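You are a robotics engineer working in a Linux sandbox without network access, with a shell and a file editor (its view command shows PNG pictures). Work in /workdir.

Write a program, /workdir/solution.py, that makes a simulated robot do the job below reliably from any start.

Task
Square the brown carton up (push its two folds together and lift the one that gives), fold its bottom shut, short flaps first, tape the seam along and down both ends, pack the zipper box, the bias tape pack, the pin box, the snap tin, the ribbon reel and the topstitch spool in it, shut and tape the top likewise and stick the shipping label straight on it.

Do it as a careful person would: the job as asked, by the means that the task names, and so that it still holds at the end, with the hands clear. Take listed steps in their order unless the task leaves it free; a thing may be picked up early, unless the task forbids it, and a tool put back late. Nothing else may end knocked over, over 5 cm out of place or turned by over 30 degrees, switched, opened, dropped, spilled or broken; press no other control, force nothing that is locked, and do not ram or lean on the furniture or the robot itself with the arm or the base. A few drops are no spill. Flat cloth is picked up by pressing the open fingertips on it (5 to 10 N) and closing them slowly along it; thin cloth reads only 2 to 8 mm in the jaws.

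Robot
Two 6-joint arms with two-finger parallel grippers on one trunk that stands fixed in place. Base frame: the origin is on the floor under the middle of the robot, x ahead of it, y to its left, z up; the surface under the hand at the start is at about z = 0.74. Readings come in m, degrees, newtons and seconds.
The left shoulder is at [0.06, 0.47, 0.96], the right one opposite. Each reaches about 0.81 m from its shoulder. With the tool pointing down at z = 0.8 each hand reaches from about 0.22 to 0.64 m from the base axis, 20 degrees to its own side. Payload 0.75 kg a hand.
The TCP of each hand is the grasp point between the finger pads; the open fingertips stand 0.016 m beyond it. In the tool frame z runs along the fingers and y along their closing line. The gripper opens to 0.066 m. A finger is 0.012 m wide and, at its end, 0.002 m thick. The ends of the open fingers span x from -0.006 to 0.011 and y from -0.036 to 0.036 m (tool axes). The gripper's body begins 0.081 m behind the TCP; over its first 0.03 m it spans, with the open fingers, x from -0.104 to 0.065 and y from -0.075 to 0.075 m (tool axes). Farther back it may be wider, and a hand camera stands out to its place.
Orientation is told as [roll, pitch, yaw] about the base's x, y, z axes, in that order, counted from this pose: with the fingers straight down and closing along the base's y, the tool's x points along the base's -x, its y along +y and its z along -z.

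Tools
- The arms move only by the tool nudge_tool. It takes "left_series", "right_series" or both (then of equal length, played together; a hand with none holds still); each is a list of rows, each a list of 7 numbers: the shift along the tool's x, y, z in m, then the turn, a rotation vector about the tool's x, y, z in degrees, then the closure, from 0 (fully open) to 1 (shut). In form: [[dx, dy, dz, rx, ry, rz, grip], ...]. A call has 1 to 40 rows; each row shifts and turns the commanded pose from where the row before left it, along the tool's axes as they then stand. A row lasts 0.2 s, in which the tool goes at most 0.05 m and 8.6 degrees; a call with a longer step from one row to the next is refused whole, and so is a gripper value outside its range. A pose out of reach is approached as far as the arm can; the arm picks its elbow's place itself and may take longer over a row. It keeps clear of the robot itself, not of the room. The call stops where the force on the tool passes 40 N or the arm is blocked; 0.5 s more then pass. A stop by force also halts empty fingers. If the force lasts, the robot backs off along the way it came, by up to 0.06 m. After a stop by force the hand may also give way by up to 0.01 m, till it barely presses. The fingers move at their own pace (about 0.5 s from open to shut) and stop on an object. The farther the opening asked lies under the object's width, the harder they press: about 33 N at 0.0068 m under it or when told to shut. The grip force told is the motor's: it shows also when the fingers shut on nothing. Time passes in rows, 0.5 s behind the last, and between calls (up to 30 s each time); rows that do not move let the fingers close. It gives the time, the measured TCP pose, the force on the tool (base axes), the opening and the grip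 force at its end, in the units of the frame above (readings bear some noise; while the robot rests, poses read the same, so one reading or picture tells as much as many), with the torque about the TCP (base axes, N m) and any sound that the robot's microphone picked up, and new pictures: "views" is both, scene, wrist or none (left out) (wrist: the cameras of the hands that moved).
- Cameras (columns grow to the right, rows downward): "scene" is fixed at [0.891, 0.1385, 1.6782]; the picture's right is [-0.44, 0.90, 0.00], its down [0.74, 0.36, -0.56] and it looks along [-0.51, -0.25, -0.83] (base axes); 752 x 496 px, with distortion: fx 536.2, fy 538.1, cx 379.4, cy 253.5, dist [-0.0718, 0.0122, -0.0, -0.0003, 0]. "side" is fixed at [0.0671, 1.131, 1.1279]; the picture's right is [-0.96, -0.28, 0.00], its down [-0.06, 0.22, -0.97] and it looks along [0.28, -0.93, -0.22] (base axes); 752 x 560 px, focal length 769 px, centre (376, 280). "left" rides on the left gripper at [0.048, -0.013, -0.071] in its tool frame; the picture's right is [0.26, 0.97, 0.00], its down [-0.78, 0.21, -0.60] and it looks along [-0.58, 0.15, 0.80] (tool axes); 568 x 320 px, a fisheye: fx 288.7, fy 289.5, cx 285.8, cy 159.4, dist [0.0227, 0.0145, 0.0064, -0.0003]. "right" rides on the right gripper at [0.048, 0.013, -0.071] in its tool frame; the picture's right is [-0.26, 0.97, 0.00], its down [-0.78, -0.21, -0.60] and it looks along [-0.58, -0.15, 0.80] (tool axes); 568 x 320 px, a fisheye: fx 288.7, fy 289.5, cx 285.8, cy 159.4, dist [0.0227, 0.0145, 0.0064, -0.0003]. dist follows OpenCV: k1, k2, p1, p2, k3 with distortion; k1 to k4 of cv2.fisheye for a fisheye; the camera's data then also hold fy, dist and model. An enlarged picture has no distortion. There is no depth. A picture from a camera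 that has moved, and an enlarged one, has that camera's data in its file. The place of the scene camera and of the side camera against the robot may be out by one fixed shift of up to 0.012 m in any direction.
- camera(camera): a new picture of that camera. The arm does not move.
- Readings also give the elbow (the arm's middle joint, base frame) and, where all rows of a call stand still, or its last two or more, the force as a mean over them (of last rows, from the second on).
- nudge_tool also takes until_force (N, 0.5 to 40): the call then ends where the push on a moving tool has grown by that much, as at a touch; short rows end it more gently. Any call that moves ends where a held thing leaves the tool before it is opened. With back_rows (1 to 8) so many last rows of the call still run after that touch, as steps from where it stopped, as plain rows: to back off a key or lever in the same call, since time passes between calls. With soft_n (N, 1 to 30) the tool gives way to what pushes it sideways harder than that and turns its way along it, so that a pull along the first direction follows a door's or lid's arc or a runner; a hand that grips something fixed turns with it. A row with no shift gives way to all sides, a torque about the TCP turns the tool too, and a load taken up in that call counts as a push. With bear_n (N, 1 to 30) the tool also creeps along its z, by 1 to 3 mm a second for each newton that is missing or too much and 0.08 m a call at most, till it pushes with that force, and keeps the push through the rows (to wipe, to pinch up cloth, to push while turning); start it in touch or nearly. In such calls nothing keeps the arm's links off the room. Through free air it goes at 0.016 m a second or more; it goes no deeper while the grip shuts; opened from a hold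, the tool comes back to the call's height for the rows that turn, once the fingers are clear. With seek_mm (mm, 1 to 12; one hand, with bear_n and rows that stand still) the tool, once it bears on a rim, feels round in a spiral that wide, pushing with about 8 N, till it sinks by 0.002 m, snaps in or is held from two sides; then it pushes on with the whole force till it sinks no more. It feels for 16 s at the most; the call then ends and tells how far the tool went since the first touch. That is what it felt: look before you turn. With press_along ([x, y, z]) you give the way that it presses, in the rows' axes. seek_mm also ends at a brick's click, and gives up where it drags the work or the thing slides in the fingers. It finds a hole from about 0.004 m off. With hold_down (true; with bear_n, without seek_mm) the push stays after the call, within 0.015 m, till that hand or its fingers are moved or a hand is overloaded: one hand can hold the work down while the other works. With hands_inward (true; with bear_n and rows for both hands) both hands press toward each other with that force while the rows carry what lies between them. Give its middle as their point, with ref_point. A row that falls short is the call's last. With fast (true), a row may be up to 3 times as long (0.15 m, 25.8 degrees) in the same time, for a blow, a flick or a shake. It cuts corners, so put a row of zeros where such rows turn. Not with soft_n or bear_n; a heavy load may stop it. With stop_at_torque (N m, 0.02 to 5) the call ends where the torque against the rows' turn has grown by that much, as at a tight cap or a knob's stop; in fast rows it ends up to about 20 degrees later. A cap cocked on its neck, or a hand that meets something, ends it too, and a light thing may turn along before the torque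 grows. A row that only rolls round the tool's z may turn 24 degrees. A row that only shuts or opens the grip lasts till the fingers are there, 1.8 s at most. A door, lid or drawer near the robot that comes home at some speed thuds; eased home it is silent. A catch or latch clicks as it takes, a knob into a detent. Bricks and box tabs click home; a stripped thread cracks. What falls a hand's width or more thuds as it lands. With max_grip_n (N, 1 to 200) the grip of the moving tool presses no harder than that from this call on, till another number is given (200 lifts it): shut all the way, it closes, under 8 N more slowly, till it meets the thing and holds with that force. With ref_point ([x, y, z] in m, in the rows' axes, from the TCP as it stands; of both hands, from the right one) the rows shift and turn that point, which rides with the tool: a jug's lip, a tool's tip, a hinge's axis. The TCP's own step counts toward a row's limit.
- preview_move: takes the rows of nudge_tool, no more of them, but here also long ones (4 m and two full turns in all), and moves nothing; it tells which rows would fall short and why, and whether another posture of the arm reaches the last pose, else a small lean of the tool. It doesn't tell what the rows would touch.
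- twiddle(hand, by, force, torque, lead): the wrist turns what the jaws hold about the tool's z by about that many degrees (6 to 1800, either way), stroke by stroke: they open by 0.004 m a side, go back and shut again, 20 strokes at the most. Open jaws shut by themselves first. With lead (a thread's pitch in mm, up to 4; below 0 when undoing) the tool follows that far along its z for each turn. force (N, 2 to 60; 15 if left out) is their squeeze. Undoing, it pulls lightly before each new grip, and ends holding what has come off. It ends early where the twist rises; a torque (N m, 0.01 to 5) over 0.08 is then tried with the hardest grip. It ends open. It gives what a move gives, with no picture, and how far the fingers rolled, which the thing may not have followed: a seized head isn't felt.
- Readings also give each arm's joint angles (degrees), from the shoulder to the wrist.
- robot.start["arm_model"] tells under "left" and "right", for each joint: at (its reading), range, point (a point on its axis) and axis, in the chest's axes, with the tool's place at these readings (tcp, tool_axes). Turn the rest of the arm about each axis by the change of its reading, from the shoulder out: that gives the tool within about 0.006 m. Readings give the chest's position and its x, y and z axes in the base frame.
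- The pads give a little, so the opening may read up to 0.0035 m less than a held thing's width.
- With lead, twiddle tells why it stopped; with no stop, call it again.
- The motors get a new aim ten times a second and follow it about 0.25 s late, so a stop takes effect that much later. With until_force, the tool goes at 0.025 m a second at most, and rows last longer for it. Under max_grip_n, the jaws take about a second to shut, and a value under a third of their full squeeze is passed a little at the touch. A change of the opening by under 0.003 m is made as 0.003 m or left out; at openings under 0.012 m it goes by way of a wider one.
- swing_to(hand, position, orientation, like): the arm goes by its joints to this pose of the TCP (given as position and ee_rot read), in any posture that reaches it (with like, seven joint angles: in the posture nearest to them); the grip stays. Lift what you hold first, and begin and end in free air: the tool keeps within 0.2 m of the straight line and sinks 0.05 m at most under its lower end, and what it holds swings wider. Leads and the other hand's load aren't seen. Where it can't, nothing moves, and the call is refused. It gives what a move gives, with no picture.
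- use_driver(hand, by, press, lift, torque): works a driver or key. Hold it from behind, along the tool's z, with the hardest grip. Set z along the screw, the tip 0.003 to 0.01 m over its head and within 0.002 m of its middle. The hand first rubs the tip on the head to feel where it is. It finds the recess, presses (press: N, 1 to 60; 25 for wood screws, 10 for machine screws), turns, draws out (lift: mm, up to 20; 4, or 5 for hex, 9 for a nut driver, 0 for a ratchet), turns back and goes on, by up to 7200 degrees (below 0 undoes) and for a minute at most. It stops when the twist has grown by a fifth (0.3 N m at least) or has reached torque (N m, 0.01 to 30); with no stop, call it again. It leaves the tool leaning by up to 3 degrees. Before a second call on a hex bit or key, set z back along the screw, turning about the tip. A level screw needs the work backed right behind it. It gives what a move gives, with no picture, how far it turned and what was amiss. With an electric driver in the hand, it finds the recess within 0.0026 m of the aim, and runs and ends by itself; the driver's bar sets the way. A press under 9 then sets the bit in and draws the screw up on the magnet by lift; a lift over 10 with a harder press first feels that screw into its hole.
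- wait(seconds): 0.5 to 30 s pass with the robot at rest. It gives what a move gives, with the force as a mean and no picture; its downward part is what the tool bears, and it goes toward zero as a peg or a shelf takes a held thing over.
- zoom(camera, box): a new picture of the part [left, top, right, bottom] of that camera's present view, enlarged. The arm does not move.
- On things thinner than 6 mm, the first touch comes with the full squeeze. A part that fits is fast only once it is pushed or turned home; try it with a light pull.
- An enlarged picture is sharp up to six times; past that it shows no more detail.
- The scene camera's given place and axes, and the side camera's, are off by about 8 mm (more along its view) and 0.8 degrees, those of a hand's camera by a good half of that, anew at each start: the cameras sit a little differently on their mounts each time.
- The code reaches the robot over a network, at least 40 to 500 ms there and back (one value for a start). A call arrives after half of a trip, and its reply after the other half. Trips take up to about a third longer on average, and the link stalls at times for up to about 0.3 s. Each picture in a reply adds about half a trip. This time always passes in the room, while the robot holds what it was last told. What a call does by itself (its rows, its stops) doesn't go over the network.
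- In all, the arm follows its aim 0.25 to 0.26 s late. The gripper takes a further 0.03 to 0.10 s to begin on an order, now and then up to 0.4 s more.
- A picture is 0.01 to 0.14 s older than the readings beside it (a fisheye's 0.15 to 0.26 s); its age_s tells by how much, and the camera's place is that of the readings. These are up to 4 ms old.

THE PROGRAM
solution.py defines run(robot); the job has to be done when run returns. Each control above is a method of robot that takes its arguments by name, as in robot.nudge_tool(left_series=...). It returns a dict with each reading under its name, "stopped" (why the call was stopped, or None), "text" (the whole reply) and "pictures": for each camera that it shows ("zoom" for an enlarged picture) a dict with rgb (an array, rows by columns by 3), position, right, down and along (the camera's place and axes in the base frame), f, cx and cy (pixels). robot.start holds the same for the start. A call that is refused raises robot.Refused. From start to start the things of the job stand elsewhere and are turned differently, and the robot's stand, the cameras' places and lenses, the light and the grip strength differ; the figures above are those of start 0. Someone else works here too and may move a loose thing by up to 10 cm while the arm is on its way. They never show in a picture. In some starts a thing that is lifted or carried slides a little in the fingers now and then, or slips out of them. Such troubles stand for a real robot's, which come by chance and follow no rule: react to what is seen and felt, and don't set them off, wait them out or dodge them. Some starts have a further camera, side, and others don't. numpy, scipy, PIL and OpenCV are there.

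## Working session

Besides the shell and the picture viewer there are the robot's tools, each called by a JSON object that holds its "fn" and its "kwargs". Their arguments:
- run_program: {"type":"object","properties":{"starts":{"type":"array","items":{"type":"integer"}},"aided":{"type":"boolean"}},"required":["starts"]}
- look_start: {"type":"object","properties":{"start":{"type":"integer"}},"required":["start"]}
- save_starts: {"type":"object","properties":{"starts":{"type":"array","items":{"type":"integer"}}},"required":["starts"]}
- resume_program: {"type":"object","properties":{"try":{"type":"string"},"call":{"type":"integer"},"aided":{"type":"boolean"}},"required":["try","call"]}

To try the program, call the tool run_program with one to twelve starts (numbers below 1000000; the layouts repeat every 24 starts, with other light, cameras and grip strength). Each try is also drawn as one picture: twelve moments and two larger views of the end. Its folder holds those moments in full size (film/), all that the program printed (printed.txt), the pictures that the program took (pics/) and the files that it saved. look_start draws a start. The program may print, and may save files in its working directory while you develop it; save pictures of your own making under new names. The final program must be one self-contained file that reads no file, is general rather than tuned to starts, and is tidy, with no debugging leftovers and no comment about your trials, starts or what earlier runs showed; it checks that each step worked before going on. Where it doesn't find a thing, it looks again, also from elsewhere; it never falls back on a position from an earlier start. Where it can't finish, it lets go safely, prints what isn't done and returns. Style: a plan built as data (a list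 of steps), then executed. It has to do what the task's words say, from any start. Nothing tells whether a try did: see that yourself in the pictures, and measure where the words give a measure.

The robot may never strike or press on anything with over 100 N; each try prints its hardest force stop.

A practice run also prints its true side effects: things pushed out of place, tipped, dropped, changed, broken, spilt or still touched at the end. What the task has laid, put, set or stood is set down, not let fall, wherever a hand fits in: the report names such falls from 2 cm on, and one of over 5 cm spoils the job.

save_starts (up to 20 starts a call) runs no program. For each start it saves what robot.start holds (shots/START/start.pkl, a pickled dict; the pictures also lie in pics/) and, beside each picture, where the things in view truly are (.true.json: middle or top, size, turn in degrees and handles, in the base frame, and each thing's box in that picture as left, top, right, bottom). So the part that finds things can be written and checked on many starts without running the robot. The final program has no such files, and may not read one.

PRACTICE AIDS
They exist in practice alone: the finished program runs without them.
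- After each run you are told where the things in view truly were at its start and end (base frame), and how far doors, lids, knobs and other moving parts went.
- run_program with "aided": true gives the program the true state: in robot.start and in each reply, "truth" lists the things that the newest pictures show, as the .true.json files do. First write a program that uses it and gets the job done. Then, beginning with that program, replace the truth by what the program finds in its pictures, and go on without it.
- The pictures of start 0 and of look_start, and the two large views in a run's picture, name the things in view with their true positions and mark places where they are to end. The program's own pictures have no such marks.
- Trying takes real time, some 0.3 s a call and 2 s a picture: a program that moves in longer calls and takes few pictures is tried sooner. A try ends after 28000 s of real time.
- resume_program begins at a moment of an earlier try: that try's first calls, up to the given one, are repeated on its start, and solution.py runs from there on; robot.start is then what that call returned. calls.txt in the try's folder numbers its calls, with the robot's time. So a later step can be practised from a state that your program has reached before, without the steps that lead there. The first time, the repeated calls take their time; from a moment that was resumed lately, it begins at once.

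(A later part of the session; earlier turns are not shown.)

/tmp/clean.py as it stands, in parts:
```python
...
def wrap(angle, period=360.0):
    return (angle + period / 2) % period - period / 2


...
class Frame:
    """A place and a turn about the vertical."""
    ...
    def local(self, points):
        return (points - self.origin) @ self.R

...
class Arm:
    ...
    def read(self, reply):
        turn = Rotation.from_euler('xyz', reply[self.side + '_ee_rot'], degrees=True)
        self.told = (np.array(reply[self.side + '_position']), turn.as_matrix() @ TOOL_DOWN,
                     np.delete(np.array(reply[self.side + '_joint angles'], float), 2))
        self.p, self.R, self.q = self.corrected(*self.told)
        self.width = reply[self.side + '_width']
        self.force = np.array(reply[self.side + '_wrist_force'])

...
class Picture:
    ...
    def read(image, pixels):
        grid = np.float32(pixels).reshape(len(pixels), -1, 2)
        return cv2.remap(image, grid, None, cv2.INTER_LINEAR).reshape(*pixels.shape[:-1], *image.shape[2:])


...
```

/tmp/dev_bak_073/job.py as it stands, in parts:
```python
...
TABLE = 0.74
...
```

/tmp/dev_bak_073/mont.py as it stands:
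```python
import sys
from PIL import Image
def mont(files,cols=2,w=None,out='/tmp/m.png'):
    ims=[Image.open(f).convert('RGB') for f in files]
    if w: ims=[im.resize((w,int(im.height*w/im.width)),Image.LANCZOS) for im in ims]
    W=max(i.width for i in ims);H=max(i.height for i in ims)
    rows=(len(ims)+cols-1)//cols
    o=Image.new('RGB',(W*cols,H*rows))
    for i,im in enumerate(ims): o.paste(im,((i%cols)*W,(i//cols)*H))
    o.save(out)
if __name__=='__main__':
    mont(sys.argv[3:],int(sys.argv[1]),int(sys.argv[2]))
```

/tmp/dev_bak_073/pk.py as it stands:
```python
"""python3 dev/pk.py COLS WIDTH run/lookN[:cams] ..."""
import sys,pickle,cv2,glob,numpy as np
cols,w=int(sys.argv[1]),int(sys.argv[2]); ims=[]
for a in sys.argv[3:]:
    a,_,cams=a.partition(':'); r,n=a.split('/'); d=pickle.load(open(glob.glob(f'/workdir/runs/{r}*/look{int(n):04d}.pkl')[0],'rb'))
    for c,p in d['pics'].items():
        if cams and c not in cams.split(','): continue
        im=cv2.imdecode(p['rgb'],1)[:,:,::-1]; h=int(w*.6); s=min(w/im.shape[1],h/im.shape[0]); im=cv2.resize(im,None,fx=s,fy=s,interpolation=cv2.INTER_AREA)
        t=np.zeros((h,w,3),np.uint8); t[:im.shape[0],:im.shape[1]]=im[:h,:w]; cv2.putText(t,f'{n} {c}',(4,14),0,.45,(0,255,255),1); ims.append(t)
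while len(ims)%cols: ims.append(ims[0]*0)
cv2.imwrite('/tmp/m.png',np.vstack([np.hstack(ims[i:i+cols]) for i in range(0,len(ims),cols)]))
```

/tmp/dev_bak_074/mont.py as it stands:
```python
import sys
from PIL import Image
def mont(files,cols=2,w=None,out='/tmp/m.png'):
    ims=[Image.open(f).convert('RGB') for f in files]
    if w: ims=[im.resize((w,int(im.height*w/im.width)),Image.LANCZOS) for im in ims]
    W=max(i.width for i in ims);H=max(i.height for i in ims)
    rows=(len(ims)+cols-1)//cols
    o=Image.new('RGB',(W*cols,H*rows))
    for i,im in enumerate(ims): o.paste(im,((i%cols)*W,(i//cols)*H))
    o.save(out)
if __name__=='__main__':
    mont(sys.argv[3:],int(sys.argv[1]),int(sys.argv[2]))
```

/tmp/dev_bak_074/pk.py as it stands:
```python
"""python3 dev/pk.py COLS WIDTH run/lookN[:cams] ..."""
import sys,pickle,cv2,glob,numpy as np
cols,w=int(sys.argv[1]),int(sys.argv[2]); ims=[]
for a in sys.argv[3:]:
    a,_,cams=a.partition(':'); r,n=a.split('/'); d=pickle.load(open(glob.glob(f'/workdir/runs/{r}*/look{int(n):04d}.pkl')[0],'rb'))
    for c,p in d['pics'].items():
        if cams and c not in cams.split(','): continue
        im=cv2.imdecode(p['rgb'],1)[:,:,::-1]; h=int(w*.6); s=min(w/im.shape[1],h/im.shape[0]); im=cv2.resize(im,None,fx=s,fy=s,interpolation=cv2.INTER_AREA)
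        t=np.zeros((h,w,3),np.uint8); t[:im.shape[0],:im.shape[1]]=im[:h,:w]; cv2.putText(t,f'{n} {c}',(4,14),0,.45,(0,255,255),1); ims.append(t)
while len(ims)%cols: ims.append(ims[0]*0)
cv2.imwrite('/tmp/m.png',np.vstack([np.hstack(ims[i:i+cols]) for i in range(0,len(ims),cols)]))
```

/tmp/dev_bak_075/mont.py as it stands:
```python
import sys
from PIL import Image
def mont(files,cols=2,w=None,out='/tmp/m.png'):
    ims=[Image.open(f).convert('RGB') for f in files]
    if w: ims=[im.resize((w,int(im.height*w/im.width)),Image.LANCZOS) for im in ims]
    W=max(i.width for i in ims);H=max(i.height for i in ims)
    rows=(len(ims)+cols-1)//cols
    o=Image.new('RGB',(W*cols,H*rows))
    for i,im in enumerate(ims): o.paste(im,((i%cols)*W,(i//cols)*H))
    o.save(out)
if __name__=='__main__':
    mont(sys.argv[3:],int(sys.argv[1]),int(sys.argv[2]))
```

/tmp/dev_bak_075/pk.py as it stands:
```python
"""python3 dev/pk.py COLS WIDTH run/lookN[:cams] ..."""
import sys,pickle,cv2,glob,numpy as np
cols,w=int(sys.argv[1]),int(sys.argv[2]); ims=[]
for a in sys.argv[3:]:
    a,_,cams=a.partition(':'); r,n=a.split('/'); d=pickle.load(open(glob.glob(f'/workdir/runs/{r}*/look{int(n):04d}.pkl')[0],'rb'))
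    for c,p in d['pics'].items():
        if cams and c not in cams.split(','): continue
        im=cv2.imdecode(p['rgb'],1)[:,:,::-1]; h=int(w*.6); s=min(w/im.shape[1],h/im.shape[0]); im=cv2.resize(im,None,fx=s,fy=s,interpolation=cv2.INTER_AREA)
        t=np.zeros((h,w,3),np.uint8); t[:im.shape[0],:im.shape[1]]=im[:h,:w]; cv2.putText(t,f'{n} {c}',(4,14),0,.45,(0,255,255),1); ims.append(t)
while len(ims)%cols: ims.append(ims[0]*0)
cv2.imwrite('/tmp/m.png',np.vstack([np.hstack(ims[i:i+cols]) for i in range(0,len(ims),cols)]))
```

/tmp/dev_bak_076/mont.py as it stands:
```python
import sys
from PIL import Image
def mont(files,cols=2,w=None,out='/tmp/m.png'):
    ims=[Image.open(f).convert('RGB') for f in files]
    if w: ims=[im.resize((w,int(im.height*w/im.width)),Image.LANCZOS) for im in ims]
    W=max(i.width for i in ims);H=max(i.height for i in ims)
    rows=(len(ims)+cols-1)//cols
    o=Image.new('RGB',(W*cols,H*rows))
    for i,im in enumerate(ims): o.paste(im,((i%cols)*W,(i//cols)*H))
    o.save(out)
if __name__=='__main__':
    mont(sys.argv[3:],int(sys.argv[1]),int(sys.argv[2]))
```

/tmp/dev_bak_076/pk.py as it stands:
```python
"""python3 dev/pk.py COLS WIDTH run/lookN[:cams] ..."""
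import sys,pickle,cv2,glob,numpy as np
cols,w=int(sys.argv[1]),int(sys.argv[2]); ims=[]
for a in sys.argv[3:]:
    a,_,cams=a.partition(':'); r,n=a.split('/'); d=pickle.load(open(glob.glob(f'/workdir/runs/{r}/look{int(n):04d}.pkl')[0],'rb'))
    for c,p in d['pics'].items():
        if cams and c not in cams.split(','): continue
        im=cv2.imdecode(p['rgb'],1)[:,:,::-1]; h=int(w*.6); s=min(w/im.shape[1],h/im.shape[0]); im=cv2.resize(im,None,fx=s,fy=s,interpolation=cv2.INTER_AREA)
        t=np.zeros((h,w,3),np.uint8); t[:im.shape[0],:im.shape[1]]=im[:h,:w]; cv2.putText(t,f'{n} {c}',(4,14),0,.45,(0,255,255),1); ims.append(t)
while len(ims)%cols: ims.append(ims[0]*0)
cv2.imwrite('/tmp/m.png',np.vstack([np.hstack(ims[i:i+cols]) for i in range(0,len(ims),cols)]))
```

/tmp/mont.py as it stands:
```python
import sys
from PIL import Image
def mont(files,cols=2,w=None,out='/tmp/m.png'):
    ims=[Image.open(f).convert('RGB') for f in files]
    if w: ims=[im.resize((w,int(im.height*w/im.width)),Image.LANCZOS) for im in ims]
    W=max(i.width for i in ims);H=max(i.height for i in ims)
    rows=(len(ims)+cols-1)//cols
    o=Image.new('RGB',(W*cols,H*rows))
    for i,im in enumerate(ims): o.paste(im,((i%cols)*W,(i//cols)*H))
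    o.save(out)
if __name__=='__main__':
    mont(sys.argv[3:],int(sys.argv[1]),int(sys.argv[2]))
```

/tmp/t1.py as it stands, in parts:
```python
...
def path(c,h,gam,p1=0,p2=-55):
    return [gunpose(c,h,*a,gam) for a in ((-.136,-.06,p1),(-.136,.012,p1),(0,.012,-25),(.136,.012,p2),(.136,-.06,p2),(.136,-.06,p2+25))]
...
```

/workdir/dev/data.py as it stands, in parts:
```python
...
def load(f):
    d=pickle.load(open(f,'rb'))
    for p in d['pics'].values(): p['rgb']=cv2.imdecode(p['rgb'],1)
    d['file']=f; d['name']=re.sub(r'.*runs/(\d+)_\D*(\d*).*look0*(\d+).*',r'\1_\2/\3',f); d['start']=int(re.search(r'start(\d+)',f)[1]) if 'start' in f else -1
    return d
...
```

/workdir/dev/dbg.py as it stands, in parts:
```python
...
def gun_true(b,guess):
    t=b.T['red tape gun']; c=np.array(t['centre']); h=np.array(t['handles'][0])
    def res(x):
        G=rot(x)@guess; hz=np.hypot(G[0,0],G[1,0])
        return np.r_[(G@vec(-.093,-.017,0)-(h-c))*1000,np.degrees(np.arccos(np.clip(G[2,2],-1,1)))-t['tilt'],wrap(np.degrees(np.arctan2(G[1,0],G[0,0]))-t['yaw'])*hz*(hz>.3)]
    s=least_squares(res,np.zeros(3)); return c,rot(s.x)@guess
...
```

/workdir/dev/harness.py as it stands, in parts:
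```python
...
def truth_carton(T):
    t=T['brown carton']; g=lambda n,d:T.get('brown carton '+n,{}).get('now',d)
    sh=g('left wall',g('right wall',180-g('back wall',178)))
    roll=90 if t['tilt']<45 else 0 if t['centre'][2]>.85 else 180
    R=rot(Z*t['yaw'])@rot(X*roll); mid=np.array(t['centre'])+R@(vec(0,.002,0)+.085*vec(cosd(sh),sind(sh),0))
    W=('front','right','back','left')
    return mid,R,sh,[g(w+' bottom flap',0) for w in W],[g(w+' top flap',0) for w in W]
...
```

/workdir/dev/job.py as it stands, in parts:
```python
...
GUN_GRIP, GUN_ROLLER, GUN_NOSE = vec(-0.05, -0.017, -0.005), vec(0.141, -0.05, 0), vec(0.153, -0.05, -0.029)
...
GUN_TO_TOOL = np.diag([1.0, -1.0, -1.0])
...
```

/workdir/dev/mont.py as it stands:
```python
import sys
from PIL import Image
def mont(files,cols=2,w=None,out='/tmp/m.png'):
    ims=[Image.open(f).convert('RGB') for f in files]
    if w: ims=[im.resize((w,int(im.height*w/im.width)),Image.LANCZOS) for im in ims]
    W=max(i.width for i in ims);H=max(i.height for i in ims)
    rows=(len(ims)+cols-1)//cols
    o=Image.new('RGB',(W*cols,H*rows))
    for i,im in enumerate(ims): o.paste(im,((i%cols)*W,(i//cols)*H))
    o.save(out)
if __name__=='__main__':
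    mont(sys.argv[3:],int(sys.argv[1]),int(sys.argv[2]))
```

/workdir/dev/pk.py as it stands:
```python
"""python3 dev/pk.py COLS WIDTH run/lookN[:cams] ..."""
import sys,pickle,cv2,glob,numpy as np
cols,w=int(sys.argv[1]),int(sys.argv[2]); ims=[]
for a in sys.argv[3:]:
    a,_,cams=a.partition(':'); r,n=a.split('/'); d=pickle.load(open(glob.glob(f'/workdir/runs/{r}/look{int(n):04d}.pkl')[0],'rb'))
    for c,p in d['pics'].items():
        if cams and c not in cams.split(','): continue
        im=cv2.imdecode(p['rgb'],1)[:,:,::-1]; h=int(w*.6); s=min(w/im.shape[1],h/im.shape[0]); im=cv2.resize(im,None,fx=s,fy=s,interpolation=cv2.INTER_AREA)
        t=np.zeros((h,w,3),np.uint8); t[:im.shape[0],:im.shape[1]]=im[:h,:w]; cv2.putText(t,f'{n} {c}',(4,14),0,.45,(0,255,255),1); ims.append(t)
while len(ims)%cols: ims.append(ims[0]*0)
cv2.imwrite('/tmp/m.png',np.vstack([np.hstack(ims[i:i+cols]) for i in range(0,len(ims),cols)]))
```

{"fn": "resume_program", "kwargs": {"try": "076_start8", "call": 77, "aided": true}}

```text
start 8: the program ran to its end; ended at 243 s after 60 calls; force stops 0; side effects: none; picture: runs/078_start8/film.png
truly, at the start (base frame, m): brown carton middle [0.427, -0.205, 0.742], turned -90.0 degrees; zipper box middle [0.488, 0.031, 0.754], turned 11.0 degrees; brown carton inside top [0.382, -0.205, 0.828], turned -90.0 degrees; bias tape pack middle [0.518, 0.16, 0.751], turned 178.0 degrees; pin box middle [0.312, 0.01, 0.752], turned -86.0 degrees; snap tin middle [0.427, 0.189, 0.755], turned -156.0 degrees; ribbon reel middle [0.627, -0.094, 0.754], turned 116.0 degrees; topstitch spool middle [0.481, -0.05, 0.768], turned 163.0 degrees; shipping label middle [0.622, 0.06, 0.815], turned -90.0 degrees; brown carton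 left bottom flap middle [0.337, -0.17, 0.749], turned to 0.0 degrees (shut 90.0, open 0.0); brown carton front bottom flap middle [0.333, -0.205, 0.742], turned to 0.0 degrees (shut 90.0, open 0.0); brown carton left wall middle [0.427, -0.17, 0.749], turned to 2.0 degrees (shut 90.0, open 0.0); brown carton back bottom flap middle [0.333, -0.375, 0.752], turned to 0.0 degrees (shut 90.0, open 0.0); brown carton left top flap middle [0.517, -0.17, 0.749], turned to 0.0 degrees (shut 90.0, open 0.0); brown carton back wall middle [0.427, -0.375, 0.752], turned to 178.0 degrees (shut 90.0, open 0.0); brown carton front top flap middle [0.521, -0.205, 0.742], turned to 0.0 degrees (shut 90.0, open 0.0)
truly, at the end (base frame, m): brown carton middle [0.427, -0.205, 0.742], turned -90.0 degrees; zipper box middle [0.355, 0.477, 0.754], turned 0.0 degrees; brown carton inside top [0.382, -0.205, 0.828], turned -90.0 degrees; bias tape pack middle [0.445, 0.399, 0.751], turned 179.0 degrees; pin box middle [0.357, 0.34, 0.752], turned -1.0 degrees; snap tin middle [0.427, 0.189, 0.755], turned -156.0 degrees; ribbon reel middle [0.712, -0.065, 0.754], turned 121.0 degrees; topstitch spool middle [0.354, 0.615, 0.768], turned -118.0 degrees; shipping label middle [0.622, 0.06, 0.815], turned -90.0 degrees; brown carton left top flap middle [0.517, -0.17, 0.749], turned to 0.0 degrees (shut 90.0, open 0.0); brown carton front top flap middle [0.521, -0.205, 0.742], turned to 0.0 degrees (shut 90.0, open 0.0); brown carton left wall middle [0.427, -0.17, 0.749], turned to 2.0 degrees (shut 90.0, open 0.0); label feeder middle [0.648, 0.06, 0.777], turned -90.0 degrees; brown carton back top flap middle [0.521, -0.375, 0.752], turned to 0.0 degrees (shut 90.0, open 0.0); brown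 carton left bottom flap middle [0.337, -0.17, 0.749], turned to 0.0 degrees (shut 90.0, open 0.0); carton leaflet middle [0.836, -0.32, 0.873], turned -90.0 degrees
truly, parts that move: brown carton left bottom flap turns from 90 (shut) to 0 (open) degrees: 0 at the start, 0 to 0 on the way, 0 at the end; brown carton front bottom flap turns from 90 (shut) to 0 (open) degrees: 0 at the start, 0 to 0 on the way, 0 at the end; brown carton left wall turns from 90 (shut) to 0 (open) degrees: 2 at the start, 2 to 2 on the way, 2 at the end; brown carton back bottom flap turns from 90 (shut) to 0 (open) degrees: 0 at the start, 0 to 0 on the way, 0 at the end; brown carton left top flap turns from 90 (shut) to 0 (open) degrees: 0 at the start, 0 to 0 on the way, 0 at the end; brown carton back wall turns from 90 (shut) to 0 (open) degrees: 178 at the start, 178 to 178 on the way, 178 at the end; brown carton front top flap turns from 90 (shut) to 0 (open) degrees: 0 at the start, 0 to 0 on the way, 0 at the end; brown carton right bottom flap turns from 90 (shut) to 0 (open) degrees: -0 at the start, -0 to -0 on the way, -0 at the end
== clear_table [] call 122 t=217
GAVE UP ('clear_table',)
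```

{"fn": "resume_program", "kwargs": {"try": "076_start15", "call": 288, "aided": true}}

```text
start 15: the program ran to its end; ended at 964 s after 118 calls; force stops 1, the hardest at 40 N; side effects: none; picture: runs/079_start15/film.png
truly, at the start (base frame, m): brown carton middle [0.409, -0.186, 0.742], turned -75.0 degrees; zipper box middle [0.335, 0.233, 0.754], turned 61.0 degrees; brown carton inside top [0.366, -0.198, 0.828], turned -75.0 degrees; bias tape pack middle [0.402, 0.061, 0.751], turned -106.0 degrees; pin box middle [0.502, 0.121, 0.752], turned 23.0 degrees; snap tin middle [0.313, 0.024, 0.755], turned -144.0 degrees; ribbon reel middle [0.504, 0.03, 0.754], turned 121.0 degrees; topstitch spool middle [0.505, 0.21, 0.768], turned -16.0 degrees; shipping label middle [0.626, 0.117, 0.815], turned -113.0 degrees; brown carton left bottom flap middle [0.313, -0.176, 0.749], turned to 0.0 degrees (shut 90.0, open 0.0); brown carton front bottom flap middle [0.319, -0.21, 0.742], turned to 0.0 degrees (shut 90.0, open 0.0); brown carton left wall middle [0.4, -0.152, 0.749], turned to 2.0 degrees (shut 90.0, open 0.0); brown carton back bottom flap middle [0.363, -0.374, 0.752], turned to 0.0 degrees (shut 90.0, open 0.0); brown carton back wall middle [0.454, -0.35, 0.752], turned to 178.0 degrees (shut 90.0, open 0.0); brown carton left top flap middle [0.487, -0.129, 0.749], turned to 0.0 degrees (shut 90.0, open 0.0); brown carton right bottom flap middle [0.376, -0.407, 0.745], turned to -0.0 degrees (shut 90.0, open 0.0)
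truly, at the end (base frame, m): brown carton middle [0.368, -0.213, 0.876], turned -47.0 degrees; zipper box middle [0.335, 0.233, 0.754], turned 61.0 degrees; brown carton inside top [0.431, -0.154, 0.921], turned -47.0 degrees; bias tape pack middle [0.36, 0.537, 0.751], turned 1.0 degrees; pin box middle [0.36, 0.675, 0.752], turned 1.0 degrees; snap tin middle [0.36, 0.399, 0.755], turned -93.0 degrees; ribbon reel middle [0.423, 0.257, 0.754], turned 166.0 degrees; topstitch spool middle [0.505, 0.21, 0.768], turned -16.0 degrees; shipping label middle [0.626, 0.117, 0.815], turned -113.0 degrees; brown carton right bottom flap middle [0.488, -0.212, 0.923], turned to 90.2 degrees (shut 90.0, open 0.0); brown carton right wall middle [0.517, -0.245, 0.876], turned to 87.8 degrees (shut 90.0, open 0.0); brown carton left bottom flap middle [0.378, -0.1, 0.923], turned to 90.4 degrees (shut 90.0, open 0.0); brown carton left wall middle [0.35, -0.067, 0.876], turned to 87.8 degrees (shut 90.0, open 0.0); brown carton front bottom flap middle [0.399, -0.184, 0.927], turned to 90.2 degrees (shut 90.0, open 0.0); brown carton back bottom flap middle [0.467, -0.128, 0.927], turned to 90.3 degrees (shut 90.0, open 0.0); brown carton right top flap middle [0.517, -0.245, 0.787], turned to 0.4 degrees (shut 90.0, open 0.0)
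truly, parts that move: brown carton left bottom flap turns from 90 (shut) to 0 (open) degrees: 0 at the start, -17.9 to 154.2 on the way, 90.4 at the end; brown carton front bottom flap turns from 90 (shut) to 0 (open) degrees: 0 at the start, -1.4 to 90.3 on the way, 90.2 at the end; brown carton left wall turns from 90 (shut) to 0 (open) degrees: 2 at the start, 2 to 95.1 on the way, 87.8 at the end; brown carton back bottom flap turns from 90 (shut) to 0 (open) degrees: 0 at the start, -5.2 to 90.3 on the way, 90.3 at the end; brown carton back wall turns from 90 (shut) to 0 (open) degrees: 178 at the start, 45 to 178 on the way, 92.2 at the end; brown carton left top flap turns from 90 (shut) to 0 (open) degrees: 0 at the start, 0 to 8.9 on the way, 1.2 at the end; brown carton right bottom flap turns from 90 (shut) to 0 (open) degrees: -0 at the start, -1.1 to 158.7 on the way, 90.2 at the end; brown carton front top flap turns from 90 (shut) to 0 (open) degrees: 0 at the start, -1.4 to 0.8 on the way, 0.8 at the end
== end call 406
== end call 406
```

```bash
cd /workdir; cat runs/077_start13/log.txt | sed -E 's/ carton [0-9-]+,.*//; s/ +/ /g' | cut -c1-130 | head -100; echo; cat runs/078_start8/log.txt | cut -c1-150 | head -40; echo; grep -E "^==|gun|tape|Setb" runs/079_start15/log.txt | cut -c1-150
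```

```text
== lay_tape [] call 244 t=627
 [246] roller guess 119,0,32 seen 109,-3,31 s0.65 aside 0 w 21.9 true 117,-1,29
 [250] dab 0.000 -0.041 lag 0.014 w 0.0228: read 127,0,-50 true 137,0,-69
 NOTE 253 heard: rip
 [254] dab 0.000 -0.028 lag 0.014 w 0.0228: read 127,-1,-30 true 138,1,-51
 NOTE 257 heard: rip
 [258] dab 0.000 -0.014 lag 0.013 w 0.0228: read 126,-2,-16 true 137,1,-38
 [262] dab 0.000 0.000 lag 0.013 w 0.0228: read 126,-1,-3 true 137,3,-24
 [264] dab 0.005 0.000 lag 0.015 w 0.0235: read 122,-1,-4 true 138,4,-32
 [268] dab 0.000 0.014 lag 0.009 w 0.0235: read 122,-3,19 true 138,2,-10
 NOTE 269 heard: rip
 [270] dab 0.009 0.014 lag 0.014 w 0.0239: read 119,-3,18 true 137,2,-14
 NOTE 273 heard: rip
 [275] roller guess 112,0,12 seen 101,2,10 s0.48 aside 2 w 21.9 true 110,2,11
 NOTE 276 heard: rip
 [277] roller guess 83,0,12 seen 92,-7,16 s0.55 aside 0 w 22.5 true 66,-1,12
 NOTE 278 heard: rip
 [279] roller guess 56,0,12 seen 40,-6,12 s0.79 aside 5 w 22.8 true 36,-5,13
 NOTE 280 heard: rip
 [281] roller guess 33,0,12 seen 52,-5,10 s0.53 aside 9 w 21.9 true 30,-7,13
 NOTE 284 heard: rip
 [285] three quarters: read -40,26,0 true -23,-18,14
 NOTE 286 heard: snap
 [287] end: read -127,24,-3 true -112,-17,14
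 NOTE 290 heard: rip
 [291] dab 0.000 0.010 lag 0.011 w 0.0228: read -123,23,4 true -138,-9,-10
 [295] dab 0.000 -0.004 lag 0.009 w 0.0230: read -121,23,-12 true -137,-10,-27
 [297] dab 0.009 -0.004 lag 0.011 w 0.0239: read -114,24,-12 true -139,-11,-39
 [301] dab 0.000 -0.018 lag 0.001 w 0.0242: read -113,17,-8 true -140,-19,-35
 [303] dab 0.010 -0.018 lag 0.010 w 0.0244: read -112,19,-6 true -139,-17,-35
 [305] dab 0.018 -0.018 lag 0.010 w 0.0246: read -104,19,-7 true -133,-20,-37
 [309] dab 0.000 -0.032 lag -0.004 w 0.0246: read -108,18,-22 true -140,-20,-54
 [311] dab 0.010 -0.032 lag 0.002 w 0.0246: read -104,18,-23 true -133,-20,-54
 [313] dab 0.020 -0.032 lag 0.010 w 0.0248: read -102,19,-22 true -135,-20,-55
 [317] dab 0.000 -0.044 lag -0.004 w 0.0248: read -108,17,-33 true -140,-21,-68
 [319] dab 0.010 -0.044 lag -0.000 w 0.0248: read -102,16,-34 true -134,-21,-68
 [321] dab 0.020 -0.044 lag 0.010 w 0.0248: read -102,18,-35 true -134,-21,-68
 [325] dab 0.000 0.010 lag -0.002 w 0.0251: read -110,18,20 true -141,-22,-14
 [327] dab 0.010 0.010 lag 0.000 w 0.0251: read -102,18,20 true -134,-21,-14
 [329] dab 0.020 0.010 lag 0.010 w 0.0251: read -102,18,20 true -135,-22,-14
 [333] dab 0.000 -0.004 lag -0.003 w 0.0251: read -109,17,6 true -143,-21,-29
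 [335] dab 0.010 -0.004 lag -0.000 w 0.0251: read -102,16,5 true -134,-22,-29
 [337] dab 0.020 -0.004 lag 0.009 w 0.0253: read -101,17,6 true -134,-23,-29
 [341] dab 0.000 -0.018 lag -0.003 w 0.0253: read -109,16,-7 true -141,-21,-43
 [343] dab 0.010 -0.018 lag -0.001 w 0.0253: read -101,17,-7 true -135,-22,-44
 [345] dab 0.020 -0.018 lag 0.008 w 0.0253: read -100,18,-8 true -133,-22,-43
 [349] dab 0.000 -0.032 lag -0.002 w 0.0253: read -110,16,-22 true -143,-22,-58
 [351] dab 0.010 -0.032 lag -0.001 w 0.0253: read -101,16,-22 true -134,-22,-58
 [353] dab 0.020 -0.032 lag 0.008 w 0.0253: read -100,17,-22 true -134,-22,-59
 [357] dab 0.000 -0.044 lag -0.004 w 0.0253: read -108,17,-33 true -142,-22,-70
 [359] dab 0.010 -0.044 lag -0.001 w 0.0253: read -101,16,-35 true -135,-22,-71
 [361] dab 0.020 -0.044 lag 0.008 w 0.0253: read -100,17,-34 true -134,-23,-70
 NOTE 363 heard: snap
== return_gun [] call 364 t=808
 [372] tape gun 461,-546,11 moved 2,-1,0 s0.80 err 0,0,0 z 740 tilt 0
== check_tape [] call 372 t=840
 [375]
 tape [ 0. -0. -0. -0. -0. 0. 0.9 0.9 0.9 0.9 0.9 0.9] legs [0.23 0.23 0.22] [0.69 0.01 0.02]
Setback in "check tape": the tape has gaps
 SETBACK 378 Setback the tape has gaps [1028, 1021, 963]
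GAVE UP ('lay_tape',)

== clear_table [] call 77 t=138
   [80] ribbon reel 717,-60,-67 moved 43,14,0 s0.70 err 5,5,0 z 740 tilt 0
   [82] ribbon reel 717,-61,-67 moved 0,-1,0 s0.79 err 5,4,0 z 740 tilt 0
   [89] ribbon reel 717,-60,-57 moved 51,32,0 s0.70 err 5,5,0 z 740 tilt 0
Setback in "clear table": the ribbon reel is out of reach
   SETBACK  89 Setback the ribbon reel is out of reach [1028, 1021, 335, 317, 270, 251, 225, 208]
== clear_table [] call 92 t=165
   [95] ribbon reel 717,-60,-56 moved 0,0,0 s0.79 err 5,5,0 z 740 tilt 0
   [97] ribbon reel 717,-60,-55 moved 0,0,0 s0.79 err 5,5,0 z 740 tilt 0
   [104] ribbon reel 717,-60,-57 moved 51,32,0 s0.70 err 5,5,0 z 740 tilt 0
Setback in "clear table": the ribbon reel is out of reach
   SETBACK  104 Setback the ribbon reel is out of reach [1028, 1021, 335, 317, 270, 251, 225, 208]
== clear_table [] call 107 t=191
   [110] ribbon reel 717,-60,-56 moved 0,0,0 s0.78 err 5,5,0 z 740 tilt 0
   [112] ribbon reel 717,-61,-55 moved -1,0,0 s0.79 err 5,4,0 z 740 tilt 0
   [119] ribbon reel 717,-60,-64 moved 51,32,0 s0.70 err 5,5,0 z 740 tilt 0
Setback in "clear table": the ribbon reel is out of reach
   SETBACK  119 Setback the ribbon reel is out of reach [1028, 1021, 335, 317, 270, 251, 225, 208]
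== clear_table [] call 122 t=217
   [125] ribbon reel 717,-60,-65 moved 0,0,0 s0.79 err 5,5,0 z 740 tilt 0
   [127] ribbon reel 717,-60,-66 moved 0,0,0 s0.80 err 5,5,0 z 740 tilt 0
   [134] ribbon reel 717,-60,-64 moved 51,32,0 s0.69 err 5,5,0 z 740 tilt 0
Setback in "clear table": the ribbon reel is out of reach
   SETBACK  134 Setback the ribbon reel is out of reach [1028, 1021, 335, 317, 270, 251, 225, 208]
GAVE UP ('clear_table',)

== fold_long_flaps [] call 288 t=697
== take_gun [] call 299 t=724
   [301] tape gun 702,-425,107 moved 247,205,0 s0.47
   [303] tape gun 701,-428,108 moved -1,-2,0 s0.79
   [309] tape gun 589,-440,110 moved 8,2,0 s0.73
   [315] tape gun 505,-447,110 moved 3,4,0 s0.75
== lay_tape [] call 322 t=789
== return_gun [] call 392 t=916
   [400] tape gun 456,-593,11 moved 0,2,0 s0.78 err -1,-1,0 z 740 tilt 0
== check_tape [] call 400 t=949
      tape [0.9 0.9 0.9 0.9 0.9 0.9 0.9 0.9 0.9 0.9 0.9 0.9] legs [0.3  0.31 0.29] [0.89 0.82 0.79]
== end call 406
```

```bash
cd /workdir && grep -E "\[(270|285|287|291|297|301)\]" runs/077_start13/log.txt | cut -c1-130; grep -E "quarters|end:|roller" runs/079_start15/log.txt | cut -c1-130;  python3 dev/pk.py 3 560 077_start13/275 077_start13/277 077_start13/279 077_start13/281 077_start13/285 077_start13/287; cp /tmp/m.png /tmp/a.png; ls runs/078_start8/film | head -20
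```

```text
   [270] dab 0.009 0.014 lag 0.014 w 0.0239: read 119,-3,18 true 137,2,-14 carton 1,1,136 0
   [285] three quarters: read -40,26,0 true -23,-18,14 carton 1,4,136 0
   [287] end: read -127,24,-3 true -112,-17,14 carton 1,4,136 0
   [291] dab 0.000 0.010 lag 0.011 w 0.0228: read -123,23,4 true -138,-9,-10 carton 1,4,136 0
   [297] dab 0.009 -0.004 lag 0.011 w 0.0239: read -114,24,-12 true -139,-11,-39 carton 1,4,136 0
   [301] dab 0.000 -0.018 lag 0.001 w 0.0242: read -113,17,-8 true -140,-19,-35 carton 1,4,136 0
   [324] roller guess 115,0,30 seen 100,0,31 s0.58 aside 0 w 21.7 true 109,0,29
   [353] roller guess 113,0,12 seen 101,3,10 s0.66 aside 0 w 21.7 true 109,3,11
   [355] roller guess 80,0,12 seen 69,-4,10 s0.78 aside -2 w 22.0 true 75,31,12
   [357] roller guess 54,0,12 seen 45,0,12 s0.84 aside 0 w 22.0 true 42,0,13
   [359] roller guess 31,0,12 seen 30,0,12 s0.67 aside 0 w 21.7 true 29,0,12
   [363] three quarters: read -40,16,1 true -17,3,12 carton -1,5,136 0
   [365] end: read -126,14,-3 true -102,5,13 carton -1,5,136 0
00_0s.png
01_25s.png
02_38s.png
03_57s.png
04_78s.png
05_93s.png
06_111s.png
07_125s.png
08_150s.png
09_182s.png
10_206s.png
11_243s.png
```

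View /tmp/a.png

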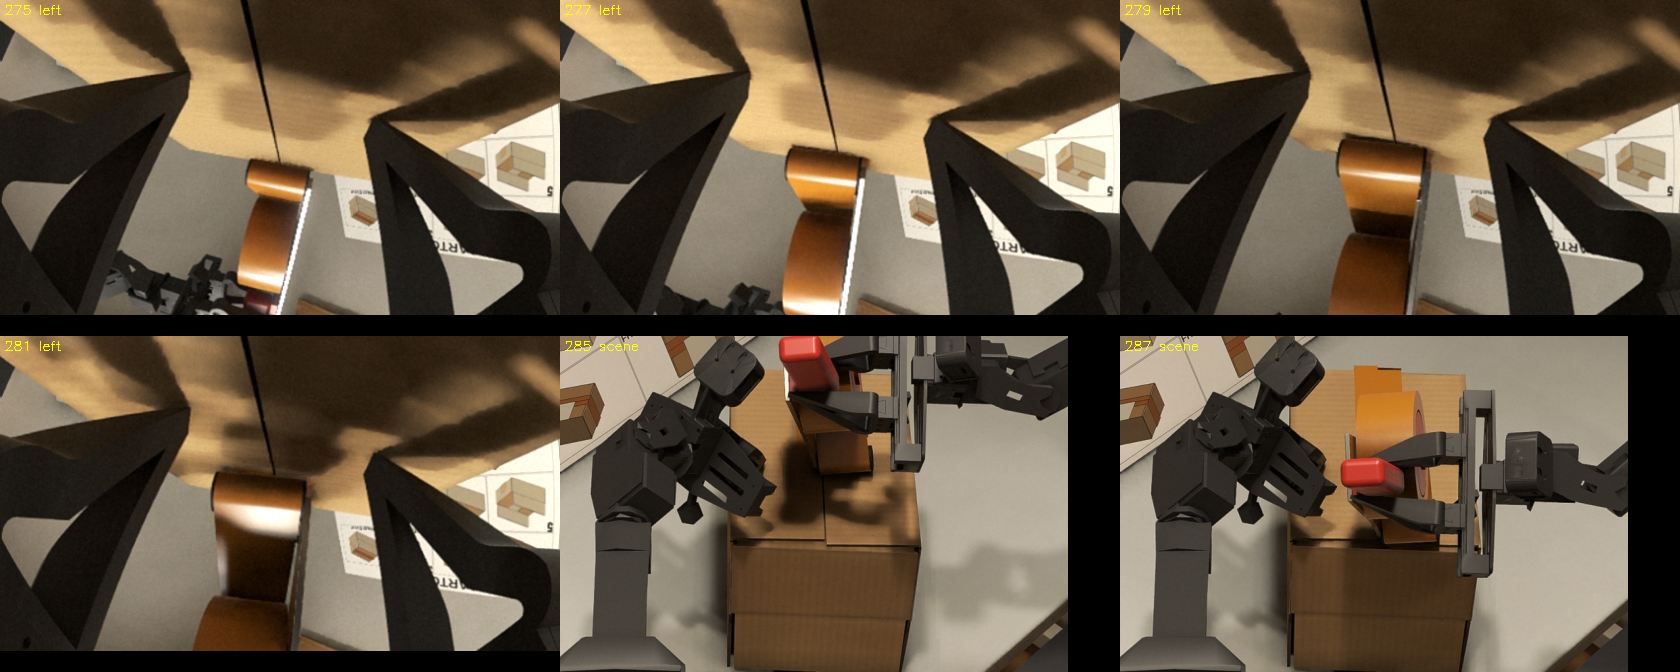

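```bash
cd /workdir && export OMP_NUM_THREADS=1 OPENBLAS_NUM_THREADS=1 && grep -n -A14 "def gun_true" dev/dbg.py | cut -c1-220; python3 - <<'EOF'
import sys,glob,pickle,re; sys.path.insert(0,'dev')
from harness import *
class B: pass
for run in ('077_start13','076_start13','079_start15','076_start17','076_start22','076_start23','076_start7'):
    L=open(f'runs/{run}/log.txt').read().split('\n'); out=[]; n=0
    for l in L:
        if l.startswith('== lay_tape'):
            n+=1
            if n>2: break
            if out: print(run,' | '.join(out)); out=[]
        m=re.match(r' +\[(\d+)\] (roller guess|three|end:)',l)
        if not m: continue
        d=pickle.load(open(f'runs/{run}/look{int(m[1]):04d}.pkl','rb'))
        if 'red tape gun' not in d['T']: out.append('?'); continue
        b=B(); b.T=d['Tall']; b.Tnow=d['T']; a=d['arms']['right']
        g,G=gun_true(b,a['R']@GUN_TO_TOOL); tc=truth_carton(b.T); F=Frame((*tc[0][:2],TABLE),b.T['brown carton']['yaw'])
        F=Frame(F.origin,-47+wrap(F.yaw+47,180))
        tcp=F.local(a['p']); ro=F.local(g+G@GUN_ROLLER); gr=F.local(g+G@GUN_GRIP); rd=F.local(a['p']+a['R']@GUN_TO_TOOL.T@(GUN_ROLLER-GUN_GRIP))
        out.append('x%d tcp%d gr%d ro%d rd%d'%(ro[0]*1e3,tcp[1]*1e3,gr[1]*1e3,ro[1]*1e3,rd[1]*1e3))
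    print(run,' | '.join(out))
EOF
```

```text
44:def gun_true(b,guess):
45-    t=b.T['red tape gun']; c=np.array(t['centre']); h=np.array(t['handles'][0])
46-    def res(x):
47-        G=rot(x)@guess; hz=np.hypot(G[0,0],G[1,0])
48-        return np.r_[(G@vec(-.093,-.017,0)-(h-c))*1000,np.degrees(np.arccos(np.clip(G[2,2],-1,1)))-t['tilt'],wrap(np.degrees(np.arctan2(G[1,0],G[0,0]))-t['yaw'])*hz*(hz>.3)]
49-    s=least_squares(res,np.zeros(3)); return c,rot(s.x)@guess
50-def gun_in_tool(b,guess,say=True):
51-    r=b.right; c,G=gun_true(b,r.R@guess); Gt=r.R.T@G; ro=r.R.T@(c+G@vec(.141,-.05,0)-r.p)
52-    if say: print('      gun: roller',f_((c+G@vec(.141,-.05,0))*1000),'in tool',f_(ro*1000),'turn',f_(rotvec(Gt@np.diag([1.,-1,-1]))),'w',f_(G[:,2]*100),'phi %.0f'%np.degrees(np.arctan2(-G[2,1],-G[2,0])))
53-    return Gt,ro
54-
55-import geom
56-def obst(**boxes):
57-    """obst(name=(centre,half[,R]) or None)"""
58-    for k,v in boxes.items():
077_start13 x116 tcp3 gr3 ro-1 rd-1 | x110 tcp1 gr1 ro2 rd5 | x66 tcp5 gr5 ro-1 rd6 | x36 tcp9 gr9 ro-4 rd12 | x29 tcp13 gr12 ro-7 rd16 | x-24 tcp21 gr21 ro-21 rd22 | x-113 tcp20 gr21 ro-21 rd20
076_start13 x115 tcp3 gr2 ro-3 rd-1 | x140 tcp7 gr7 ro15 rd1 | x136 tcp6 gr5 ro17 rd0 | x137 tcp0 gr-1 ro17 rd-7 | x135 tcp-3 gr-4 ro7 rd-11 | x97 tcp-4 gr-5 ro6 rd-7 | x14 tcp-6 gr-7 ro2 rd-9 | x-81 tcp-5 gr-7 ro1 rd-9
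076_start13 x113 tcp0 gr-2 ro-11 rd-4 | x139 tcp10 gr9 ro17 rd5 | x138 tcp5 gr5 ro31 rd0 | x137 tcp0 gr-1 ro14 rd-6 | x136 tcp-9 gr-10 ro-1 rd-16 | x100 tcp-3 gr-5 ro5 rd-6 | x17 tcp7 gr5 ro15 rd5 | x-78 tcp9 gr7 ro14 rd5
079_start15 x109 tcp2 gr4 ro0 rd-1 | x108 tcp0 gr2 ro3 rd6 | x75 tcp2 gr6 ro31 rd5 | x42 tcp4 gr5 ro0 rd8 | x28 tcp5 gr5 ro0 rd9 | x-16 tcp9 gr10 ro-1 rd11 | x-101 tcp10 gr11 ro0 rd10
076_start17 x117 tcp5 gr3 ro0 rd1 | x120 tcp7 gr4 ro1 rd2 | x108 tcp3 gr0 ro0 rd6 | x77 tcp5 gr3 ro-5 rd7 | x50 tcp7 gr4 ro-3 rd10 | x26 tcp9 gr7 ro0 rd12 | x-31 tcp13 gr12 ro3 rd17 | x-112 tcp15 gr13 ro0 rd15
076_start17 x115 tcp11 gr6 ro3 rd5 | x118 tcp8 gr4 ro2 rd2 | x114 tcp3 gr0 ro2 rd7 | x74 tcp5 gr2 ro2 rd9 | x47 tcp9 gr4 ro0 rd14 | x25 tcp8 gr3 ro-2 rd13 | x-24 tcp19 gr14 ro2 rd23 | x-105 tcp19 gr15 ro-1 rd20
076_start22 x114 tcp2 gr7 ro4 rd-3 | x118 tcp-1 gr3 ro2 rd-7 | x108 tcp-9 gr-4 ro-1 rd-6 | x98 tcp-6 gr-7 ro-58 rd-4 | x48 tcp-5 gr0 ro-4 rd-2 | x28 tcp-4 gr3 ro-3 rd0 | x-28 tcp1 gr9 ro0 rd6 | x-110 tcp1 gr9 ro0 rd3
076_start22 x111 tcp0 gr6 ro2 rd-3 | x116 tcp-1 gr3 ro-1 rd-6 | x113 tcp-5 gr0 ro-1 rd-1 | x77 tcp-2 gr2 ro-4 rd1 | x51 tcp-2 gr3 ro0 rd2 | x28 tcp0 gr6 ro0 rd4 | x-14 tcp8 gr14 ro2 rd11 | x-100 tcp8 gr15 ro1 rd8
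076_start23 x114 tcp2 gr10 ro1 rd-3 | x123 tcp0 gr9 ro6 rd-6 | x109 tcp-13 gr-4 ro5 rd-8 | x55 tcp-13 gr-4 ro-10 rd-13 | x26 tcp-11 gr-1 ro-4 rd-6 | x19 tcp-7 gr2 ro-3 rd0 | x-7 tcp-1 gr9 ro-2 rd0 | x-95 tcp-1 gr9 ro-4 rd-2
076_start23 x112 tcp2 gr14 ro3 rd-3 | x117 tcp0 gr11 ro4 rd-7 | x115 tcp-11 gr0 ro0 rd-5 | x60 tcp-8 gr2 ro0 rd-6 | x33 tcp-6 gr4 ro0 rd-1 | x29 tcp-6 gr5 ro0 rd-1 | x-7 tcp0 gr12 ro2 rd2 | x-95 tcp0 gr12 ro-1 rd0
076_start7 x109 tcp9 gr11 ro1 rd2 | x118 tcp8 gr10 ro2 rd0 | x107 tcp2 gr4 ro1 rd4 | x71 tcp2 gr5 ro0 rd4 | x45 tcp1 gr4 ro0 rd5 | x27 tcp0 gr3 ro-1 rd5 | x-31 tcp6 gr9 ro0 rd11 | x-111 tcp3 gr5 ro-4 rd5
076_start7 x108 tcp9 gr6 ro-1 rd0 | x121 tcp11 gr8 ro3 rd3 | x114 tcp6 gr4 ro1 rd10 | x71 tcp7 gr3 ro-17 rd9 | x46 tcp9 gr6 ro0 rd13 | x28 tcp9 gr6 ro1 rd13 | x-17 tcp15 gr11 ro3 rd18 | x-101 tcp13 gr11 ro2 rd14
```

```bash
cd /workdir && python3 dev/mont.py 3 600 runs/078_start8/film/08_150s.png runs/078_start8/film/09_182s.png runs/078_start8/film/10_206s.png; sed -n 83,90p runs/078_start8/calls.txt
```

```text
83 149.8 s nudge_tool
84 151.0 s nudge_tool
85 154.3 s nudge_tool
86 155.9 s nudge_tool
87 156.8 s nudge_tool
88 160.1 s nudge_tool
89 160.3 s camera
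90 161.9 s nudge_tool
```

View /tmp/m.png

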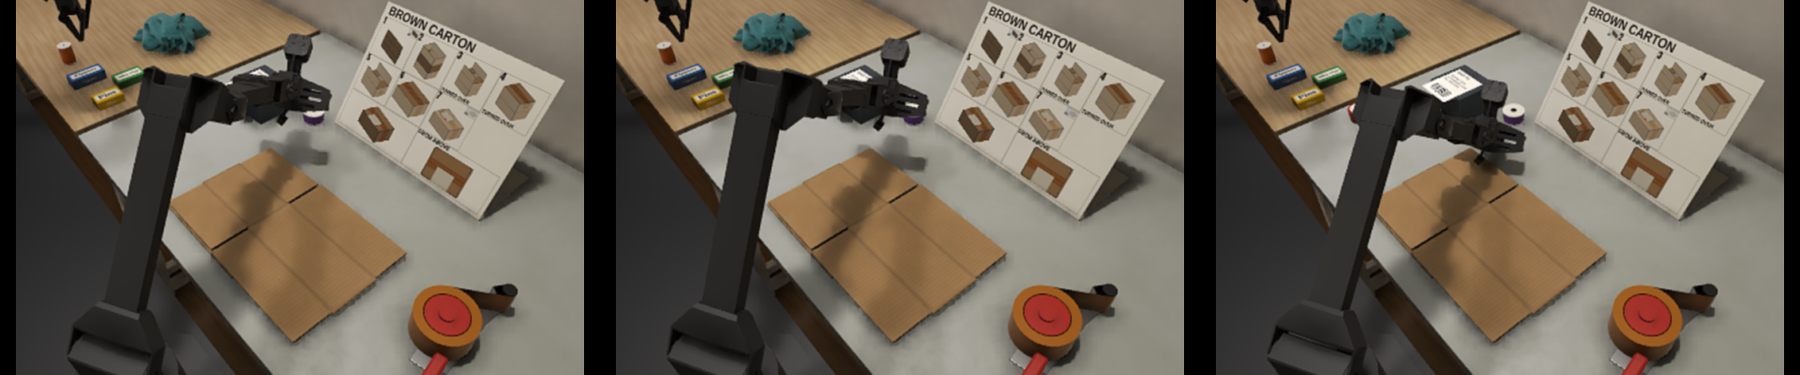

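```bash
cd /workdir && export OMP_NUM_THREADS=1 OPENBLAS_NUM_THREADS=1 && cat > dev/t_tilt.py <<'EOF'
import sys,glob,pickle,re; sys.path.insert(0,'/workdir/dev')
from harness import *
class B: pass
for run in sys.argv[1:]:
    L=open(f'/workdir/runs/{run}/log.txt').read().split('\n'); out=[]; n=0
    for l in L+['== lay_tape']:
        if l.startswith('== lay_tape'):
            if out: print(run[:3]+'/'+run[9:],' | '.join(out)); out=[]
        if l.strip().startswith('tape ['): out.append(''.join('#' if float(v)>.2 else '.' for v in re.findall(r'[-\d.]+',l.split(']')[0])))
        m=re.match(r' +\[(\d+)\] (roller guess|three|end:|half)',l)
        if not m: continue
        d=pickle.load(open(f'/workdir/runs/{run}/look{int(m[1]):04d}.pkl','rb'))
        if 'red tape gun' not in d['T']: continue
        b=B(); b.T=d['Tall']; b.Tnow=d['T']; a=d['arms']['right']
        g,G=gun_true(b,a['R']@GUN_TO_TOOL); tc=truth_carton(b.T); F=Frame((*tc[0][:2],TABLE),b.T['brown carton']['yaw'])
        F=Frame(F.origin,-47+wrap(F.yaw+47,180))
        ro=F.local(g+G@GUN_ROLLER); gr=F.local(g+G@GUN_GRIP)
        if ro[0]<.06 or not out: out.append('x%d g%d r%d'%(ro[0]*1e3,gr[1]*1e3,ro[1]*1e3))
EOF
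python3 dev/t_tilt.py $(ls -d runs/075_start* | xargs -n1 basename)
```

```text
075/0 x115 g11 r3 | x47 g4 r0 | x28 g3 r-2 | x-24 g6 r-1 | x-107 g7 r-5 | ############ | x54 g55 r70 | x29 g50 r50 | x20 g53 r46 | x-35 g69 r56 | x-117 g65 r53 | ########### | x55 g55 r53 | x33 g64 r52 | x42 g57 r48 | x-30 g46 r42 | x-112 g34 r28 | ########### | x40 g5 r0 | x24 g5 r0 | x-20 g9 r1 | x-107 g8 r-3 | ############
075/1 x112 g3 r4 | x33 g2 r0 | x25 g5 r0 | x-12 g7 r-4 | x-99 g9 r-4 | ############ | x6 g28 r36 | x-84 g26 r32 | ########### | x-9 g48 r57 | x-98 g42 r49 | ###########
075/12 x114 g7 r2 | x49 g2 r-2 | x25 g2 r-3 | x-16 g8 r-3 | x-99 g9 r-4 | ############ | x38 g60 r56 | x42 g54 r50 | x-30 g66 r52 | x-109 g67 r51 | ########### | x39 g59 r54 | x42 g54 r50 | x-28 g53 r48 | x-108 g50 r41 | ############ | x47 g3 r-1 | x25 g5 r0 | x-23 g11 r2 | x-105 g13 r0 | ############
075/2 x107 g8 r-1 | x41 g3 r-1 | x16 g5 r0 | x-33 g5 r0 | x-111 g4 r-4 | ############ | x46 g15 r18 | x23 g18 r17 | x9 g21 r16 | x-31 g32 r7 | x-163 g29 r-8 | ############ | x41 g24 r20 | x20 g25 r20 | x-23 g18 r12 | x-108 g20 r9 | ###########
075/21 x113 g8 r4 | x48 g4 r0 | x24 g3 r-1 | x-35 g5 r0 | x-114 g4 r-4 | ############ | x48 g45 r63 | x27 g47 r62 | x-28 g51 r53 | x-114 g51 r54 | ############ | x37 g62 r57 | x35 g58 r55 | x-27 g43 r41 | x-114 g34 r32 | ############
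075/3 x109 g2 r6 | x50 g0 r-4 | x35 g3 r-6 | x-8 g8 r-7 | x-94 g10 r-9 | ############ | x59 g28 r27 | x37 g29 r23 | x-13 g45 r36 | x-96 g47 r34 | ############ | x44 g61 r56 | x29 g61 r55 | x-23 g59 r53 | x-108 g56 r47 | ############
075/5 x115 g9 r2 | x36 g2 r-3 | x28 g3 r-2 | x-14 g4 r-3 | x-101 g5 r-5 | ############
075/6 x115 g1 r5 | x47 g2 r-1 | x28 g7 r0 | x-23 g7 r-3 | x-104 g7 r-9 | ############ | x48 g63 r57 | x49 g59 r53 | x-18 g62 r52 | x-101 g51 r34 | ########### | x43 g79 r60 | x39 g73 r55 | x-33 g59 r47 | x-111 g50 r37 | ##########
075/9 x113 g20 r2 | x46 g13 r1 | x21 g12 r0 | x-30 g12 r2 | x-111 g14 r4 | ############ | x57 g25 r23 | x29 g27 r22 | x13 g29 r22 | x-41 g40 r31 | x-154 g38 r23 | ############ | x48 g-39 r-20 | x29 g-39 r-23 | x-17 g-43 r-30 | x-104 g-44 r-45 | ############ | x48 g0 r-4 | x32 g3 r-3 | x-16 g9 r-2 | x-99 g8 r-5 | ############
```

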